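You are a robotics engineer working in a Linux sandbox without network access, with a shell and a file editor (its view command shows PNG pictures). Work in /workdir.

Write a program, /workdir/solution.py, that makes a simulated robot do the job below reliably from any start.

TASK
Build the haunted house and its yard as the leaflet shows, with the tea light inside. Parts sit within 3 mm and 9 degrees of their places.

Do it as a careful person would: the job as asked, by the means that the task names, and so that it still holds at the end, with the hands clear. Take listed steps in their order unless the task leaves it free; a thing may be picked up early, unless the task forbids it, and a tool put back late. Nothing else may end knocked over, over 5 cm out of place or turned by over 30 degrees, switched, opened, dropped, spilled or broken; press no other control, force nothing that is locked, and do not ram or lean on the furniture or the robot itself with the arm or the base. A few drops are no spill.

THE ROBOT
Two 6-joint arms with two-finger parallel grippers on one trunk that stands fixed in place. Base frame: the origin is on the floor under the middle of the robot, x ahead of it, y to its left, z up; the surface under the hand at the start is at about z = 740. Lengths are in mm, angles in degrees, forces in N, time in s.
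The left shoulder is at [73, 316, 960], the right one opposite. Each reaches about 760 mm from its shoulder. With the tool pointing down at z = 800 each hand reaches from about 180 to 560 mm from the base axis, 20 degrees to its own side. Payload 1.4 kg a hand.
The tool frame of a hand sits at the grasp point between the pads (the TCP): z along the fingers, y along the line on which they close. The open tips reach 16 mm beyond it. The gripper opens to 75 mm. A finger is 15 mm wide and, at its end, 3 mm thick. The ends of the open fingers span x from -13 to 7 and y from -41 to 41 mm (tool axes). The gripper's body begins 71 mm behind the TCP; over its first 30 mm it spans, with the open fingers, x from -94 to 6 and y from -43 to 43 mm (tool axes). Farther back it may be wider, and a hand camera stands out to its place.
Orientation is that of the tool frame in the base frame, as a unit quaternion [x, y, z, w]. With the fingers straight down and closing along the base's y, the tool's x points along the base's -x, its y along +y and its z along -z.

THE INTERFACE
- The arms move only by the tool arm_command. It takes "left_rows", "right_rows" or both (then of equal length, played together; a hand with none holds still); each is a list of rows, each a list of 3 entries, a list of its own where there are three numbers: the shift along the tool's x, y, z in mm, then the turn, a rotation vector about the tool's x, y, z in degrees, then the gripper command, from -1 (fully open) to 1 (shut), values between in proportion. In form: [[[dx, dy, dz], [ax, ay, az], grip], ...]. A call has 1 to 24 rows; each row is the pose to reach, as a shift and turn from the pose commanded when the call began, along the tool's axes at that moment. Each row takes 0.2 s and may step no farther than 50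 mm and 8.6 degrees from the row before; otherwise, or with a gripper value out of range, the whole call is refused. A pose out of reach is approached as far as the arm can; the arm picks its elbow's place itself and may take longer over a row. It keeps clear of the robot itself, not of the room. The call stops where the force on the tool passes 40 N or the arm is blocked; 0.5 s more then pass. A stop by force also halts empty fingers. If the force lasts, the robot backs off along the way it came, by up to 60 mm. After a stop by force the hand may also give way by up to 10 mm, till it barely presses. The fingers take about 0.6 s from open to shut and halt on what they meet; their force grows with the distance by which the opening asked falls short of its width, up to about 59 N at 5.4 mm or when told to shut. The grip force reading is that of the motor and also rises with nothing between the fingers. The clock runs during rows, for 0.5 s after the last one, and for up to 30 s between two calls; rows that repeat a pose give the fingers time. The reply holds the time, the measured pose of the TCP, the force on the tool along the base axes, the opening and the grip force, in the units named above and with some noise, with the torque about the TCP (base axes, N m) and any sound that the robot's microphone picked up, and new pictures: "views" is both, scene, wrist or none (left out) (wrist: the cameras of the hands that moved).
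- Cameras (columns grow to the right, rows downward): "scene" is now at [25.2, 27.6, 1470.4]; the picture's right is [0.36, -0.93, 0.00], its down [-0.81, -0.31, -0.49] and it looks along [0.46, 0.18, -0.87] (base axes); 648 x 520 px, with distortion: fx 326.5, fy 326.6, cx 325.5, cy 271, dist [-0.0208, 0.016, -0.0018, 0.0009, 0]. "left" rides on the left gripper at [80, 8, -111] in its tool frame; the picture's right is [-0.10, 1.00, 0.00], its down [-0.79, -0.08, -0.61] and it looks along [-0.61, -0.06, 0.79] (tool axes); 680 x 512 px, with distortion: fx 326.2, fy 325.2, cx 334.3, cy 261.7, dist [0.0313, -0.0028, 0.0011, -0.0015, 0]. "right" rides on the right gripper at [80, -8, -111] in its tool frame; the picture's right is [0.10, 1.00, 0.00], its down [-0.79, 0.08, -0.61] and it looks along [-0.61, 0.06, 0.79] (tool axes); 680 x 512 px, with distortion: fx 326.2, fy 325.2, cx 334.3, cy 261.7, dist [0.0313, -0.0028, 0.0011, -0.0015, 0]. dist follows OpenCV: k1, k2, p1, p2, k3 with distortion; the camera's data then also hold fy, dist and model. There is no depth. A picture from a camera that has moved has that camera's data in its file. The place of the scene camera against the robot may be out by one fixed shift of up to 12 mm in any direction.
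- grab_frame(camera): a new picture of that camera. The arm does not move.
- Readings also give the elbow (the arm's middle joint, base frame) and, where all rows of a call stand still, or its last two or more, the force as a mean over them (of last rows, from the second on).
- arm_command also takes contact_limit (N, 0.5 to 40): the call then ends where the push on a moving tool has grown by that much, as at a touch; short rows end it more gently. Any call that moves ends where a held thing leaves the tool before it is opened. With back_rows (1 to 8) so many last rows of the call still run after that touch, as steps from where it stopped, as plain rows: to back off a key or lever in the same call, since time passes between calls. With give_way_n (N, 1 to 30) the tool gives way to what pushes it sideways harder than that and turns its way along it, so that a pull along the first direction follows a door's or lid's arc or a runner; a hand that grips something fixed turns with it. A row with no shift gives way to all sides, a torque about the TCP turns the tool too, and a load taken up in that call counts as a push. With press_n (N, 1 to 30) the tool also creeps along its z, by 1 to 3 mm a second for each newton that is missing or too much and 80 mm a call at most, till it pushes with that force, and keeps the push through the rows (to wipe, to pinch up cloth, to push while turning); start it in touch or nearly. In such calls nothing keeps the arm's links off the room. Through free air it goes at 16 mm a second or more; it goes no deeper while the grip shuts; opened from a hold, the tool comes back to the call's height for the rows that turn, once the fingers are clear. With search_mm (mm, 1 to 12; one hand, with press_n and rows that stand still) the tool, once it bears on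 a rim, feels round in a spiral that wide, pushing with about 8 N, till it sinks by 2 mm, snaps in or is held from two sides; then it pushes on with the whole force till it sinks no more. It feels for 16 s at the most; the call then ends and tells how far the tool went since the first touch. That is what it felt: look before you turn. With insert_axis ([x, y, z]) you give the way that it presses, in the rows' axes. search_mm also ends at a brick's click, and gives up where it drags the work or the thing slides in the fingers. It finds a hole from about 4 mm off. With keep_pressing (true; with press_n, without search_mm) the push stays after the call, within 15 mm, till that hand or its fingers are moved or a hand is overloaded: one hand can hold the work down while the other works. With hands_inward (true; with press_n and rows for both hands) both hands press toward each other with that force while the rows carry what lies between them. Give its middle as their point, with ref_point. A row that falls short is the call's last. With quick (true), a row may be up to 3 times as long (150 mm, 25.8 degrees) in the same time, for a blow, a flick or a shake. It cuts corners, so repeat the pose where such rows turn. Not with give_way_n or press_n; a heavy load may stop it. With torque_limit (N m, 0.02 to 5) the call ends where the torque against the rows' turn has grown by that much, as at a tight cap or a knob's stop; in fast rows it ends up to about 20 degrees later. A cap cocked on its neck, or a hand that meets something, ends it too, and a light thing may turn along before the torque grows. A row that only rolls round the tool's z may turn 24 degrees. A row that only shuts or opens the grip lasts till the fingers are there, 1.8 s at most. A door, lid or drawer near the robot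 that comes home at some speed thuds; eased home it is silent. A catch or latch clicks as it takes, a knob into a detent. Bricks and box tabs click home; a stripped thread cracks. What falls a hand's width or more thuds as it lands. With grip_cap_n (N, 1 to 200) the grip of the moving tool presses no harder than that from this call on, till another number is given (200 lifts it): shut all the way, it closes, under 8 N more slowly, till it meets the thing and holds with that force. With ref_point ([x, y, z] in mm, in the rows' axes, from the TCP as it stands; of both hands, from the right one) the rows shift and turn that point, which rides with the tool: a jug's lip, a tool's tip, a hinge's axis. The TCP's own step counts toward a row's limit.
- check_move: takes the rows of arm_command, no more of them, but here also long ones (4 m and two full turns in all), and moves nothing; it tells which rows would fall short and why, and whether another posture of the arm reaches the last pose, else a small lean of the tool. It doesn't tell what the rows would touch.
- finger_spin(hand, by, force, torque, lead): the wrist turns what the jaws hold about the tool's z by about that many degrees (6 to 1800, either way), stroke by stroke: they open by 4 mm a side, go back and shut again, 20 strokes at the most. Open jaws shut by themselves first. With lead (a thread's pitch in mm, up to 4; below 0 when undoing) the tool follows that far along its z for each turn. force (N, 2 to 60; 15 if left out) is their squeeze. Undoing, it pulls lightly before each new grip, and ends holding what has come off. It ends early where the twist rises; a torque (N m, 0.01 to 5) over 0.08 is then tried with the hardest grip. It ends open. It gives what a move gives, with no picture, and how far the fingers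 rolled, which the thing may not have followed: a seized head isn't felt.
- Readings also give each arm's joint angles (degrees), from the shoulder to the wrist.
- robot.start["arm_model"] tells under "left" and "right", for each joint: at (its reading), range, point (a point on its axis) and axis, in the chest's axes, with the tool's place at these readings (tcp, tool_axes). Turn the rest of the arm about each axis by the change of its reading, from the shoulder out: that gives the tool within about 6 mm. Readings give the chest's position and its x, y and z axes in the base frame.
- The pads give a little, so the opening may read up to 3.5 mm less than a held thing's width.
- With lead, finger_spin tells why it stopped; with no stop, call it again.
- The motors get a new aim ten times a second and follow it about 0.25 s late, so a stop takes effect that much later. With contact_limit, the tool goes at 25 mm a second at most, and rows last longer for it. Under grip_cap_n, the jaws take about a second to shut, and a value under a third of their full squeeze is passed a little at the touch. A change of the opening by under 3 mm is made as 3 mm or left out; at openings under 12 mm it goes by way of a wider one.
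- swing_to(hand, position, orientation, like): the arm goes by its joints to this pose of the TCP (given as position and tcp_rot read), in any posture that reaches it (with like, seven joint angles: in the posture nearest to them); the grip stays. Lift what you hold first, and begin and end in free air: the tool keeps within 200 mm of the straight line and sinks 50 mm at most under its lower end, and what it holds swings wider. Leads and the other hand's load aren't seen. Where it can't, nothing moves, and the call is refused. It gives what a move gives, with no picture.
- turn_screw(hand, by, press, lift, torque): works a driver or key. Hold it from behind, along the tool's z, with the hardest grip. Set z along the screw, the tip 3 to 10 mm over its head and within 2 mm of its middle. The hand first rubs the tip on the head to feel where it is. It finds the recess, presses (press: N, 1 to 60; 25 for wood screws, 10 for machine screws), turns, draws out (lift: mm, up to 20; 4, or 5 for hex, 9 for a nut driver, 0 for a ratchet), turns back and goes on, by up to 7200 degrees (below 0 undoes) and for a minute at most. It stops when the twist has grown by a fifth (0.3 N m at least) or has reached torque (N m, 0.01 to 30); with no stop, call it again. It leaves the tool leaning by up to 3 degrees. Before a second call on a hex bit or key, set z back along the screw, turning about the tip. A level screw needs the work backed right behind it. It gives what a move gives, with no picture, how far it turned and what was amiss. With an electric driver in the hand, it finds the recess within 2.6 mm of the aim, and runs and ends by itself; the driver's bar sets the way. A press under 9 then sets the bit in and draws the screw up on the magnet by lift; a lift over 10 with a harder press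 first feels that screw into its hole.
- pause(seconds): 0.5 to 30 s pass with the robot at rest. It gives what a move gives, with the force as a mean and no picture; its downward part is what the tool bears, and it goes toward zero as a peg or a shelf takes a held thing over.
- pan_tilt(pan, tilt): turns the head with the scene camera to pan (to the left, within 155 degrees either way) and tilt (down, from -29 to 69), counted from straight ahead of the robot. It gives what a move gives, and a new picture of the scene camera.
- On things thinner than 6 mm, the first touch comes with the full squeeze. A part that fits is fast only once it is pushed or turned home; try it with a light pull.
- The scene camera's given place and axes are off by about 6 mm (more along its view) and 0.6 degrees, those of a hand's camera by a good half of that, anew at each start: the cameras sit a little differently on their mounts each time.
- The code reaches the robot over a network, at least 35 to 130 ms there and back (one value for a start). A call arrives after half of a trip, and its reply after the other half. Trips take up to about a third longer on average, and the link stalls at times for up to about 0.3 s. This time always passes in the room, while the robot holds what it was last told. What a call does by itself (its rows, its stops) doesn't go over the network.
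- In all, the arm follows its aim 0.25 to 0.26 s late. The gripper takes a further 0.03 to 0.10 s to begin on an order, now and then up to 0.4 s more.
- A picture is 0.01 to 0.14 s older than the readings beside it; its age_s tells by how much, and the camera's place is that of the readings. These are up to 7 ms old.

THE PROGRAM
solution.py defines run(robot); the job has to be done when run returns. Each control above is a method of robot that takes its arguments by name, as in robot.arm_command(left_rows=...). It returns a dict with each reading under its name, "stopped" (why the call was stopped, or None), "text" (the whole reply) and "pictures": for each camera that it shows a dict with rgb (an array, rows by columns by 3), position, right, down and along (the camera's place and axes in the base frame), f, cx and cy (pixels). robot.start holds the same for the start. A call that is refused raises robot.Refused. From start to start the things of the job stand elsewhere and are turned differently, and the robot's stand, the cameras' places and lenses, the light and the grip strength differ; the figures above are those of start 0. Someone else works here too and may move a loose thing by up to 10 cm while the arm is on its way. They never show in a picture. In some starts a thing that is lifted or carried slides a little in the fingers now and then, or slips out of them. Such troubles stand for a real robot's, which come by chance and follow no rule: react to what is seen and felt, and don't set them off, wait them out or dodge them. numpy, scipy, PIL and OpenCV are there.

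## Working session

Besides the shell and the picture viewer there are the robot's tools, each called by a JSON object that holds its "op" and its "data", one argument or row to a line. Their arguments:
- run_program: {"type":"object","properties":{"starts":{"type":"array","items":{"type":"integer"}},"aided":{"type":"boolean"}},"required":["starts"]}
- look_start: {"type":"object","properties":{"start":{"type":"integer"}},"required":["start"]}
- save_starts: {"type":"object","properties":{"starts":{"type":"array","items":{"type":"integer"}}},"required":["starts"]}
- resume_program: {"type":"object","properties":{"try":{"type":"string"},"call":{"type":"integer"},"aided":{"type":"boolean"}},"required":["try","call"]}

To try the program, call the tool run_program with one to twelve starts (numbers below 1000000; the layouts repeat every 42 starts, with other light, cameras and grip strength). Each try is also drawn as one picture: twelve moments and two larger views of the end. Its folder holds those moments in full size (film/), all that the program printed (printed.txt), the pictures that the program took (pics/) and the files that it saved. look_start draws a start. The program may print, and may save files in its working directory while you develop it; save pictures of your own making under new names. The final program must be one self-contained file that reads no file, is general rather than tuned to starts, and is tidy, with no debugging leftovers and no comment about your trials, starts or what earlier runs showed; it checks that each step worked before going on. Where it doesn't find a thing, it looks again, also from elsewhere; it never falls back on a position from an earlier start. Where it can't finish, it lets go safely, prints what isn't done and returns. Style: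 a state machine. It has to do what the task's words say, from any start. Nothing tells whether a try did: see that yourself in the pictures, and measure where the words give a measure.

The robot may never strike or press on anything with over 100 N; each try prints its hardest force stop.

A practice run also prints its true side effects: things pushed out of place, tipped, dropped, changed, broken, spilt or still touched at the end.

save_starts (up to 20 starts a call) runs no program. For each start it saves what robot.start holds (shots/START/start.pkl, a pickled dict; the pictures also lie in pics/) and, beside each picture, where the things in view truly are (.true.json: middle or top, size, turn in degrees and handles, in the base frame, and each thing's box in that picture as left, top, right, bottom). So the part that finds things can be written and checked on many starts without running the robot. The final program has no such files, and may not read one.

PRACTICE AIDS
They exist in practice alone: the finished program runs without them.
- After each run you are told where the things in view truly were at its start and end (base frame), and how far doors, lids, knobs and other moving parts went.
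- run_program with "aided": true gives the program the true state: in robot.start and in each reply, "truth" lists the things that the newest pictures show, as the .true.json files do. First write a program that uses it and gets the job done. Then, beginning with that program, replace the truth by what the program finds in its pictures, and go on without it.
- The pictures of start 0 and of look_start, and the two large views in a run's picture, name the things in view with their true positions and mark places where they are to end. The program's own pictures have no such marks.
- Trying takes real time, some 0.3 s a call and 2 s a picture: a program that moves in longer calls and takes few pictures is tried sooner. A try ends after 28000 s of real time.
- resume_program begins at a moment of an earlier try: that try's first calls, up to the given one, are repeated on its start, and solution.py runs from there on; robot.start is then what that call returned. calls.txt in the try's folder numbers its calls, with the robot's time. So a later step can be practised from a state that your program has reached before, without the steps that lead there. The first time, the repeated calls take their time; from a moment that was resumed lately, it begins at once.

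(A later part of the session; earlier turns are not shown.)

```bash
cd /workdir/dev; cat exp_hook.py; cat harness.py; cat exptab.py; cat lg
```

```text
from harness import *
import harness
V={}
def hooking2(name,joint,side):
    e,d,l,dip=_hooking(name,joint,side)
    if joint=='slot': return e*(0,1,1),d,math.copysign(V.get('lean',16),l),0.0
    return e,d,l,dip
_hooking=core.hooking; core.hooking=hooking2; harness.hooking=hooking2
def edge_of(F):
    edge,draw,_,_=hooking2(F.name,F.spot.joint,F.manner); T=inv(F.seat()@shift(z=F.spot.stroke))@F.belief.pose(F.name)
    return np.r_[(apply(T,[edge])[0]-edge)*(1,draw,1),untwist(T)[3:]*(draw,1,1)]
def glance(F,tag):
    B=F.belief; before=B.x.copy(),B.P.copy(); a=edge_of(F)
    B.loosen((F.side,'wobble'),[0.1,0.15,0.2,0.6,0.6,0.5]); B.loosen(F.name,[0.5,0.3,0.5,1,0.7,0.7],F.hand.grasp.pose); B.loosen(F.spot.board,NUDGED*0.7)
    for camera in filter(None,(F.watcher,F.side)):
        p=F.eyes.take(camera); F.eyes.find(p,F.spot.board); F.eyes.find(p,F.name)
    b=edge_of(F); dx=B.x-before[0]; arm=B.arms[F.side]
    lag=np.nan_to_num(backward(F.side,F.arms.aims[F.side])-backward(F.side,arm.reading))
    log(f'EXP {tag} read {r1(a)} seen {r1(b)} wob {r1(10*dx[B.blocks[F.side,"wobble"]])} lagq {r1(10*lag)} piece {r1(dx[B.blocks[F.name]])} board {r1(dx[B.blocks[F.spot.board]][[0,1,5]])}')
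    B.x,B.P=before; return b
rng=np.random.default_rng(int(os.getcwd().split('start')[-1]) if 'start' in os.getcwd() else 0)
def insert(F,attempt):
    V.update(lean=rng.choice([16,16,22]),land=rng.choice([-0.8,-1.5,-2.4]),pull=rng.choice([0.6,1.2]),press=rng.choice([2.0,3.0]))
    log('EXP trial',F.name,F.side,' '.join(f'{k}={v}' for k,v in V.items()))
    edge,draw,_,_=hooking2(F.name,F.spot.joint,F.manner); land=V['land']; pull=np.array([0,V['pull']*draw,0]); down=np.array([0,0,-V['press']])
    F.hover(F.leaning(0,land,3),(0.9,0.7,2.5),edge); glance(F,'hover')
    p=F.push(F.leaning(0,land,-1),down); F.follow((p,4),(p,1)); glance(F,'press')
    p=F.push(F.leaning(0,0.3,-2),down+pull); F.follow((p,4),(p,1)); glance(F,'pull ')
    F.follow((F.push(F.leaning(0,0.3,-4,3.0),pull*0.5+down),6)); b=glance(F,'right')
    if b[2]>-3.2:
        F.wiggle(F.leaning(0,0,-3,2.0),3.0,1.2); b=glance(F,'wiggl')
    log('EXP result','OK' if b[2]<-3.2 else 'FAIL')
    F.belief.loosen(F.spot.board,NUDGED*2); F.landing=(0,-1.5)
    return False
Fitting.insert=insert
"""development only: counts calls, logs fits and steps, saves checkpoints"""
import os; os.environ['OMP_NUM_THREADS']='1'; os.environ['OPENBLAS_NUM_THREADS']='1'
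from load import *
import traceback, functools, resource
cv2.setNumThreads(1)
LOG=[None]; NOW=[0.0,0]
def log(*a):
    if LOG[0] is None: LOG[0]=open('log.txt','a',buffering=1)
    print(f'{NOW[0]:6.1f} #{NOW[1]}',*a,file=LOG[0])
core.print=lambda *a:(log('PRINT',*a),print(f'{NOW[0]:.0f}',*a))
def r1(v): return '['+' '.join(f'{x:.1f}' for x in v)+']'
class Counted:
    def __init__(s,robot,n=0): s._r=robot; s.n=n; s.start=robot.start; s.Refused=robot.Refused; s.last=robot.start; s.log=[]; s.seen={}; s.note(robot.start)
    def note(s,r):
        for x in r.get('truth') or []:
            key=(x['name'],*x['centre'],x.get('yaw'),x.get('tilt'))
            if key not in s.seen and NOW[0]>=0: s.seen[key]=1; log('      TRUTH',x['name'],x['centre'],'yaw',x.get('yaw'),'tilt',x.get('tilt'))
    def __getattr__(s,k):
        f=getattr(s._r,k)
        def g(*a,**kw):
            r=f(*a,**kw); s.n+=1; s.last=r; NOW[:]=r.get('t',NOW[0]),s.n; s.note(r)
            s.log.append((s.n,k,kw,{a:b for a,b in r.items() if a not in('pictures','text')}))
            for key in r:
                if 'sound' in key and r[key]: log('      SOUND',r[key])
            return r
        return g
def save(obj,name):
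    class P(pickle.Pickler):
        def persistent_id(s,o): return 'robot' if isinstance(o,Counted) else None
    P(open(name,'wb')).dump(obj)
def restore(name,robot):
    class U(pickle.Unpickler):
        def persistent_load(s,p): return robot
    return U(open(name,'rb')).load()
def wrap(cls,name):
    def deco(g):
        f=getattr(cls,name); setattr(cls,name,lambda self,*a,**k:g(f,self,*a,**k))
    return deco
@wrap(Eyes,'take')
def _(f,self,camera):
    p=f(self,camera); p.n=self.robot.n; p.state=(self.belief.x.copy(),); return p
@wrap(Eyes,'thing')
def _(f,self,picture,name,*a,**k):
    self.label=name
    try: return f(self,picture,name,*a,**k)
    finally: self.label='fingers'
@wrap(Eyes,'match')
def _(f,self,picture,edges,relation,*a,**k):
    T0=relation(self.belief.x); fit=f(self,picture,edges,relation,*a,**k); label=getattr(self,'label','fingers')
    if fit is not None:
        fit.info=(picture,edges,label,untwist(inv(T0)@fit.pose))
        log(f'        ({picture.camera[0]} {label}: sh {fit.share:.2f} am {fit.amount:.0f} su {fit.surprise:.0f} d {r1(fit.info[3])})')
    return fit
@wrap(Eyes,'accept')
def _(f,self,fit):
    if fit is not None:
        picture,edges,label,d=fit.info; n=getattr(picture,'n',NOW[1])
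        log(f'      {picture.camera[0]} {label}: {"ok" if fit else "NO"} sh {fit.share:.2f} am {fit.amount:.0f} su {fit.surprise:.0f} d {r1(d)}')
        picture.marks=getattr(picture,'marks',[])+[(picture.project(apply(fit.pose,edges.points)).astype(np.float32),bool(fit),label)]
        pickle.dump((picture.camera,picture.marks),open(f'fit_{n:04d}.pkl','wb'))
    return f(self,fit)
@wrap(Arms,'play')
def _(f,self,hand,aims,**k):
    try: return f(self,hand,aims,**k)
    finally:
        a=self.belief.arms[hand]; F=JOB[0].fitting; who=sys._getframe(2).f_code.co_name+'<'+sys._getframe(3).f_code.co_name
        extra=''
        if STATE[0] is State.FIT and F.side==hand and F.hand.holds():
            extra='state '+r1(F.state())
            if F.manner:
                edge,draw,_,_=hooking(F.name,F.spot.joint,F.manner); e=apply(inv(F.seat()@shift(z=F.spot.stroke))@self.belief.pose(F.name),[edge])[0]-edge; extra+=' edge '+r1(e*(1,draw,1))
        log(f'    {hand[0]} {who} rows {len(aims)} lag {r1(self.aims[hand][:3,3]-a.reading[:3,3])} w {a.opening:.1f} F {r1(a.force)} {extra}')
@wrap(Finder,'offset')
def _(f,self,picture,name):
    o=f(self,picture,name); log('    offset',name,None if o is None else r1(o)); return o
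JOB=[None]; STATE=[None]
def drive(robot,prepare=None,limit=1e9,resume=None):
    R=Counted(robot); state=State.SURVEY
    if resume: J,state,R.n=restore(resume,R); J.belief.read(robot.start)
    else: J=Job(R)
    JOB[0]=J
    if prepare: state=prepare(J) or state
    try:
        while state is not State.END:
            if state in (State.PLAN,State.ARRANGE,State.CARRY,State.INSPECT): save((J,state,R.n),f'ck_{R.n:04d}.pkl')
            if NOW[0]>limit and state in (State.PLAN,State.RECOVER,State.ARRANGE): state=State.FINISH
            STATE[0]=state; log(state.name,J.current(),f'cpu {time.process_time():.0f}'); new=J.step(state)
            if state in (State.PLAN,State.ARRANGE) and new is State.PICK:
                h=J.hop; log('  hop',h.start.name,h.start.hand,f'grasp {h.index} cost {h.cost:.1f}','to place' if h.end.spot is LEAFLET[h.start.name] else f'to stop {h.end.spot.board} {r1(h.end.spot.place[:2,3])}')
            if state in (State.SURVEY,State.CALIBRATE,State.ARRANGE):
                for n in SEARCHES: T=J.belief.pose(n); log('  at',n,r1(T[:3,3]),f'yaw {heading(T):.1f} tilt {tilt_of(T):.1f}')
            state=new
    except Exception:
        log(traceback.format_exc()); print(traceback.format_exc()[-600:])
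    pickle.dump(R.log,open('calls.pkl','wb'))
    log('end rss',resource.getrusage(resource.RUSAGE_SELF).ru_maxrss//1024,'cpu',time.process_time())
import sys,re,glob
for run in sorted(glob.glob(f'/workdir/runs/{sys.argv[1]}')):
    line=''
    for l in open(run+'/log.txt'):
        if 'EXP' not in l: continue
        m=re.search(r'#(\d+) EXP trial (.*)',l)
        if m: line=f'{run.split("start")[-1]:>2}#{m[1]:3} '+' '.join(x.split('=')[1] for x in m[2].split() if '=' in x); continue
        m=re.search(r'EXP (\w)\w+ +read \[(.*?)\] seen \[(.*?)\]',l)
        if m:
            r,s=m[2].split(),m[3].split(); line+=f' |{s[0]} {s[1]}({r[1]}) {s[2]}({r[2]})' if 'full' in sys.argv else f' |{s[0]} {s[1]} {s[2]}'
        m=re.search(r'EXP result (\w+)',l)
        if m: print(line,m[1])
#!/usr/bin/env python3
"""lg RUN [a b] [-f fits] [-m moves] [-t truth] [-c cands] [-g regex]"""
import sys,re,glob
A=sys.argv[1:]; g=None
if '-g' in A: i=A.index('-g'); g=A[i+1]; del A[i:i+2]
fl=''.join(a[1:] for a in A if a[0]=='-'); A=[a for a in A if a[0]!='-']
run=sorted(glob.glob(f'/workdir/runs/{A[0]}'))[-1]; a,b=(int(A[1]),int(A[2])) if len(A)>2 else (0,99999)
for l in open(run+'/log.txt'):
    m=re.match(r' *([\d.]+) #(\d+)( +)(.*)',l)
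    if not m: print(l.rstrip()); continue
    t,n,ind,s=m.groups(); n=int(n)
    if not a<=n<=b: continue
    if g: 
        if not re.search(g,s): continue
    elif s.startswith('('):
        if 'c' not in fl: continue
    elif s.startswith('TRUTH'):
        if 't' not in fl: continue
    elif re.match(r'. .*: (ok|NO) ',s):
        if 'f' not in fl and ': NO' not in s or 'fingers: ok' in s: continue
    elif re.match(r'[lr] \S+<',s):
        if 'm' not in fl: continue
        s=re.sub(r' rows (\d+)',r'x\1',s)
        if 'F' not in fl: s=re.sub(r' F \[.*?\]','',s)
        if 'l' not in fl: s=re.sub(r' lag \[.*?\]','',s)
    elif s.startswith('at '):
        if 'a' not in fl: continue
    print(f'{float(t):.0f}#{n}',s.strip()[:170])
```

```bash
cd /workdir/dev; cat src/60_planning.py
```

```text
# --------------------------------------------------------------------------
# Planning: which hand takes a piece, how, and whether it is set down on the way
# --------------------------------------------------------------------------

BACK_OFF, HOVER = 32.0, 13.0  # from a grasp along the fingers; over a joint
TAKING_GAP, LEAVING_GAP = 17.0, 9.5  # how much wider than the piece the jaws open
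STOP_COST, SLIDE_COST, NO_WAY = 5.0, 4.0, 60.0
LATER = 0.93  # what a step's cost counts for, against the step before it
OUTLIERS = block((-94, 6), (-46, 46), (-66,)) + block((95,), (-22, 22), (-105,)) + block((-80, -8), (-36, 36), (-170,))
LAY_BYS = [Spot(board, flat(x, y, 0, yaw), "flat", 0) for board, x, y, yaw in (
    ("base", 55, -62, 90), ("base", 0, -62, 90), ("base", -55, -62, 90), ("base", 72, -50, 0), ("base", 72, 45, 0),
    ("right rack", -70, -70, 0), ("right rack", 0, -70, 0), ("right rack", 70, -70, 0))]


class NoWay(Trouble):
    """A piece cannot be moved as the boards now lie."""


def strain(margin, least, ample):
    """Cost of a small margin: nothing if it is ample, infinite below the least."""
    return np.where(margin < least, np.inf, 4 * np.clip((ample - margin) / (ample - least), 0, 1)**2)


def jaw_gap(grasp, taking):
    return min(grasp.width + (TAKING_GAP if taking else LEAVING_GAP), FULL_OPENING)


class Station:
    """One hand with one piece at one pose: what each grasp costs there.

    Each grasp may be used in a few manners: when taking, with the plate leaning by its play in the slot;
    when leaving, hooked in from either side.
    """

    def __init__(self, room, name, hand, spot, pose, taking):
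        self.room, self.name, self.hand, self.spot, self.pose, self.taking = room, name, hand, spot, pose, taking
        self.grasps, self.board = GRASPS[kind_of(name)], room.poses.get(spot.board, np.eye(4))
        if taking:
            self.manners = (0.0, 2.5, -2.5) if spot.joint == "slot" else (0.0,)
        else:
            self.manners = (0,) if spot.joint in ("lap", "flat") else (1, -1)
        self.tightness = np.full((len(self.grasps), len(self.manners)), np.nan)

    @cached_property
    def tools(self):
        """Tool poses in the room, by grasp, manner and moment."""
        grips, mouth, tools = np.array([grasp.pose for grasp in self.grasps]), shift(z=self.spot.stroke), []
        for manner in self.manners:
            seat = self.board @ self.pose @ turn(0, manner * self.taking)
            moments = [seat @ grips, seat @ grips @ shift(z=-BACK_OFF), seat @ mouth @ shift(z=HOVER) @ grips]
            if manner and not self.taking:
                edge, draw, lean, dip = hooking(self.name, self.spot.joint, manner)
                moments += [seat @ mouth @ leaning(edge, lean, dip, offset) @ grips
                            for offset in ((0, 0, -2), (0, -3 * draw, HOVER))]
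            tools.append(np.stack(moments, 1))
        return np.stack(tools, 1)

    def reach_after(self, move):
        """Cost of the reach, by grasp and manner, if the board were moved so."""
        postures = self.room.belief.postures(self.hand, move @ self.tools)
        least = slack(postures).min(2)
        from_trunk = box_distance(apply(forward(self.hand, np.nan_to_num(postures)), OUTLIERS), ROBOT_BOXES[0]).min((2, 3))
        return (strain(least, 1.0 if self.taking else 2.0, 9.0) + strain(from_trunk, 9, 26)
                + np.abs(self.manners) * self.taking * 0.6)

    @cached_property
    def reach(self):
        return self.reach_after(np.eye(4))

    def costs(self, move=None):
        """Cost of each grasp in its best manner; too low for those not yet measured."""
        reach = self.reach if move is None else self.reach_after(move)
        return (reach + np.where(np.isnan(self.tightness), 0, self.tightness)).min(1)

    def measure(self, index):
        """Work out how much room a grasp leaves round the hand and the arm."""
        if np.isnan(self.tightness[index, 0]):
            tools = self.tools[index]
            least = self.room.emptied().clearance(self.hand, tools.reshape(-1, 4, 4), jaw_gap(self.grasps[index], self.taking),
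                                                  [self.name], alone=True).reshape(len(tools), -1).min(1)
            self.tightness[index] = strain(least, 0.4, 1.5) if self.spot.joint == "recess" else strain(least, 2.0, 9.0)

    def manner(self, index):
        self.measure(index)
        return self.manners[(self.reach[index] + self.tightness[index]).argmin()]


@dataclass
class Hop:
    """A piece is taken at one station and left at another."""
    cost: float
    index: int  # of the grasp
    start: Station
    end: Station


def best_hop(pairs, bar=NO_WAY, tried=()):
    """The cheapest hop between pairs of stations, each pair with an extra cost; rather not a grasp already tried."""
    def totals(start, end, extra):
        habit = [grasp.cost + 2.0 * tried.count((start.hand, i)) for i, grasp in enumerate(start.grasps)]
        return start.costs() + end.costs() + extra + habit

    pairs = [pair for pair in pairs if pair[0].hand == pair[1].hand and np.isfinite(pair[0].costs()).any()]
    table = np.array([totals(*pair) for pair in pairs] or [[np.inf]])
    while table.min() < bar:
        row, index = np.unravel_index(table.argmin(), table.shape)
        start, end, extra = pairs[row]
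        end.measure(index)
        if np.isfinite(end.costs()[index]):
            start.measure(index)
        cost = totals(start, end, extra)[index]
        if cost <= table[row, index]:
            return Hop(cost, index, start, end)
        table[row, index] = cost
    return None


class Ways:
    """The ways to take a piece to its place: directly, or by setting it down once where it can be held anew."""

    def __init__(self, room, spots, name):
        self.room, self.spots, self.name, source = room, spots, name, spots[name]
        source = replace(source, place=inv(room.poses.get(source.board, np.eye(4))) @ room.poses[name])
        self.source = self.stations(source, source.place, True)
        self.goal = [station for pose in poses_at(LEAFLET[name], name) for station in self.stations(LEAFLET[name], pose, False)]

    def stations(self, spot, pose, taking):
        return [Station(self.room, self.name, hand, spot, pose, taking) for hand in SIDE]

    def to_goal(self, starts):
        """A plate keeps the face that it showed in its rack to the front, if that comes cheap."""
        return [(start, end, 0.5 * (end.pose[:3, 0] @ end.spot.place[:3, 0] < 0)) for start in starts for end in self.goal]

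    def stops(self):
        """Free spots where the piece can be set down for a while, those that both hands reach well first."""
        room, name = self.room, self.name
        taken = [spot for other, spot in self.spots.items() if other != name]
        spots = LAY_BYS if name in LOOSE else [
            spot for owner, spot in [*LEAFLET.items(), *STOCK.items()]
            if spot.joint == "slot" and spot is not LEAFLET[name] and spot not in taken and half_foot(owner) >= half_foot(name)]
        for spot in sorted(spots, key=lambda spot: norm((room.poses[spot.board] @ spot.place)[:2, 3] - (330, 0))):
            for pose in poses_at(spot, name):
                skin = apply(room.poses[spot.board] @ pose, SKINS[kind_of(name)]) + (0, 0, 4)
                if room.distances(skin, [name, spot.board]).min() > 3:
                    yield spot, pose

    def by_stop(self, tried=(), bar=NO_WAY, onward=True):
        best = None
        for spot, pose in self.stops():
            first = best_hop(itertools.product(self.source, self.stations(spot, pose, False), [STOP_COST]), bar, tried)
            rest = first and onward and best_hop(self.to_goal(self.stations(spot, pose, True)), bar - first.cost)
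            if rest or first and not onward:
                best = replace(first, cost=first.cost + (rest.cost if rest else 0))
                bar = best.cost - 1
                if bar < STOP_COST + 2.5:
                    break
        return best

    def best(self, tried=()):
        """The first hop of the best way, with the cost of the whole way; None if there is none."""
        direct = best_hop(self.to_goal(self.source), tried=tried)
        if direct and direct.cost < STOP_COST + 3 or not (self.served(self.source) and self.served(self.goal)):
            return direct
        return self.by_stop(tried, direct.cost - 1 if direct else NO_WAY) or direct

    @staticmethod
    def served(stations):
        """Whether any grasp will do at one end of the way."""
        return best_hop((station, station, 0) for station in stations) is not None

    def estimate(self, moves):
        """A quick and hopeful guess of the cost, if some boards were moved."""
        def by_hand(stations):
            costs = [station.costs(moves.get(station.spot.board)) for station in stations]
            return np.reshape(costs, (-1, len(SIDE), len(costs[0]))).min(0)

        habit = np.array([grasp.cost for grasp in self.source[0].grasps])
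        source, goal = by_hand(self.source) + habit, by_hand(self.goal)
        return min((source + goal).min(), STOP_COST + 2 + min(source.min(), NO_WAY) + min((goal + habit).min(), NO_WAY))


def footprint(name, pose):
    box = SHAPES[kind_of(name)][0].box
    return apply(pose, block(box[:, 0], box[:, 1], (0,)))[[0, 2, 3, 1], :2]


def apart(a, b):
    """The widest gap between two convex outlines along one of their sides' normals; negative if they overlap."""
    normals = unit(np.vstack([np.roll(outline, 1, 0) - outline for outline in (a, b)])) @ [[0, 1], [-1, 0]]
    a, b = a @ normals.T, b @ normals.T
    return np.maximum(a.min(0) - b.max(0), b.min(0) - a.max(0)).max()


@dataclass
class Slide:
    """A board is drawn over the table to a new pose."""
    cost: float
    board: str
    goal: np.ndarray
    handle: Hop = None


class Planner:
    def __init__(self, belief, spots):
        self.belief, self.spots, self.slid = belief, spots, Counter()

    def next_hop(self, name, tried, aside=False):
        ways = Ways(Room(self.belief), self.spots, name)
        hop = ways.by_stop(tried, onward=False) if aside else ways.best(tried)
        if hop is None:
            raise NoWay(f"no way to move the {name}")
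        return hop

    def end_for(self, hop):
        """Where a held piece goes: as planned if that is still in reach, else to its place or to a stop."""
        ways, hand = Ways(Room(self.belief), self.spots, hop.end.name), hop.end.hand
        stops = (station for spot, pose in ways.stops() for station in ways.stations(spot, pose, False))
        for end in itertools.chain(ways.stations(hop.end.spot, hop.end.pose, False), ways.goal, stops):
            if end.hand == hand:
                end.measure(hop.index)
                if np.isfinite(end.costs()[hop.index]):
                    return end
        return hop.end

    def in_the_way(self, name):
        """A loose thing that lies where this piece is to go, or None."""
        room = Room(self.belief)
        skin = apply(room.poses["base"] @ LEAFLET[name].place, SKINS[kind_of(name)])
        for other in (other for other in LOOSE if other != name and self.spots[other] is not LEAFLET[other]):
            if room.distances(skin + (0, 0, 15), [thing for thing in room.poses if thing != other]).min() < 8:
                return other
        return None

    def all_ways(self, room, todo):
        """The ways for the pieces still to do, each in the room as it will be at its turn."""
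        spots, ways = self.spots, []
        for name in todo:
            ways.append(Ways(room, spots, name))
            room, spots = room.with_poses({name: room.poses["base"] @ LEAFLET[name].place}), spots | {name: LEAFLET[name]}
        return ways

    def passing(self, board, goal):
        """A board's outlines on its way to a pose."""
        return [footprint(board, pose) for pose in ramp(self.belief.pose(board), goal, 3)]

    def swept(self, slide):
        """The loose things that a sliding board would meet."""
        lying = [name for name in LOOSE if self.spots[name].board != slide.board and slide.board != "right rack"]
        return [name for name in lying if min(apart(outline, footprint(name, self.belief.pose(name)))
                                              for outline in self.passing(slide.board, slide.goal)) < 6]

    def slides(self, board, shifts, turns, front):
        """The slides on which a board neither meets another nor leaves the table."""
        here, slides = self.belief.pose(board), []
        others = [footprint(name, self.belief.pose(name)) for name in BOARDS if name != board]
        least = [min(4.0, apart(footprint(board, here), other)) - 0.1 for other in others]
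        for (x, y), yaw in itertools.product(shifts, turns):
            slide = Slide(SLIDE_COST * (1 + 3 * self.slid[board]), board, flat(here[0, 3] + x, here[1, 3] + y, TOP, heading(here) + yaw))
            if slide.goal[0, 3] > front + 50 and all(apart(outline, other) > room for outline in self.passing(board, slide.goal)
                                                     for other, room in zip(others, least)):
                overhang = max(0.0, front + 110 - slide.goal[0, 3])
                slide.cost += STOP_COST * len(self.swept(slide)) + math.hypot(x, y) / 60 + abs(yaw) / 20 + overhang / 15
                slides.append(slide)
        return slides

    def handle(self, slide):
        """The best way to hold a board all along a slide: by itself or by a plate that stands in it."""
        room, best = Room(self.belief), None
        rooms = room, room.moved(slide.board, slide.goal)
        handles = [name for name in self.belief.children(slide.board) if self.spots[name].joint == "slot"]
        if slide.board == "base" and self.spots["tea light"] is not LEAFLET["tea light"]:
            handles = ["base"]
        for name in handles:
            spot = Spot(slide.board, inv(room.poses[slide.board]) @ room.poses[name], "flat", 0)
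            pairs = [(*(Station(each, name, hand, spot, spot.place, True) for each in rooms), norm(spot.place[:2, 3]) / 60)
                     for hand in SIDE]
            best = best_hop(pairs, best.cost if best else NO_WAY) or best
        return best

    def best_slide(self, slides, ways, costs, todo):
        """The slide that makes the rest of the job cheapest, its next steps above all; None if the board is best left."""
        weights = LATER ** np.arange(len(todo))
        room, best, bar, hardest = Room(self.belief), None, weights @ costs, np.argsort(-weights * costs)
        guesses = [slide.cost + sum(weights[i] * ways[i].estimate({slide.board: slide.goal @ inv(room.poses[slide.board])})
                                    for i in hardest[:7]) for slide in slides]
        judged = []
        for slide in (slides[i] for i in np.argsort(guesses)):
            if len(judged) == (3 if bar < 0.6 * NO_WAY else 8):
                break
            if any(gap(slide.goal, goal)[0] + 1.5 * gap(slide.goal, goal)[1] < 38 for goal in judged):
                continue
            slide.handle = self.handle(slide)
            if slide.handle:
                judged.append(slide.goal)
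                total, after = slide.cost, self.all_ways(room.moved(slide.board, slide.goal), todo)
                for i in hardest:
                    total += weights[i] * self.cost(after[i]) if total < bar else 0
                if total < bar:
                    best, bar = slide, total
        return best

    def cost(self, ways):
        hop = ways.best()
        return hop.cost if hop else NO_WAY * (3 - ways.served(ways.source) - ways.served(ways.goal))

    def arrangement(self, todo, front):
        """The next slide that is worth while, or None."""
        ways = self.all_ways(Room(self.belief), todo)
        costs = [self.cost(way) for way in ways]
        for rack in (rack for rack in RACKS if not self.slid[rack]):
            on_rack = self.belief.children(rack) + Room(self.belief).lying_on(rack)
            if any(way.name in on_rack and cost >= NO_WAY for way, cost in zip(ways, costs)):
                shifts = [(x, y) for x in (-40, -22, 22, 40) for y in (-15, 0, 15)]
                slide = self.best_slide(self.slides(rack, shifts, (-6, 0, 6), front), ways, costs, todo)
                if slide:
                    return slide
        if self.slid["base"] > 3 or max(costs) < 12 + 10 * self.slid["base"]:
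            return None
        shifts = itertools.product(range(60, -220, -30), range(-60, 61, 20))
        return self.best_slide(self.slides("base", shifts, range(-20, 21, 10), front), ways, costs, todo)
```

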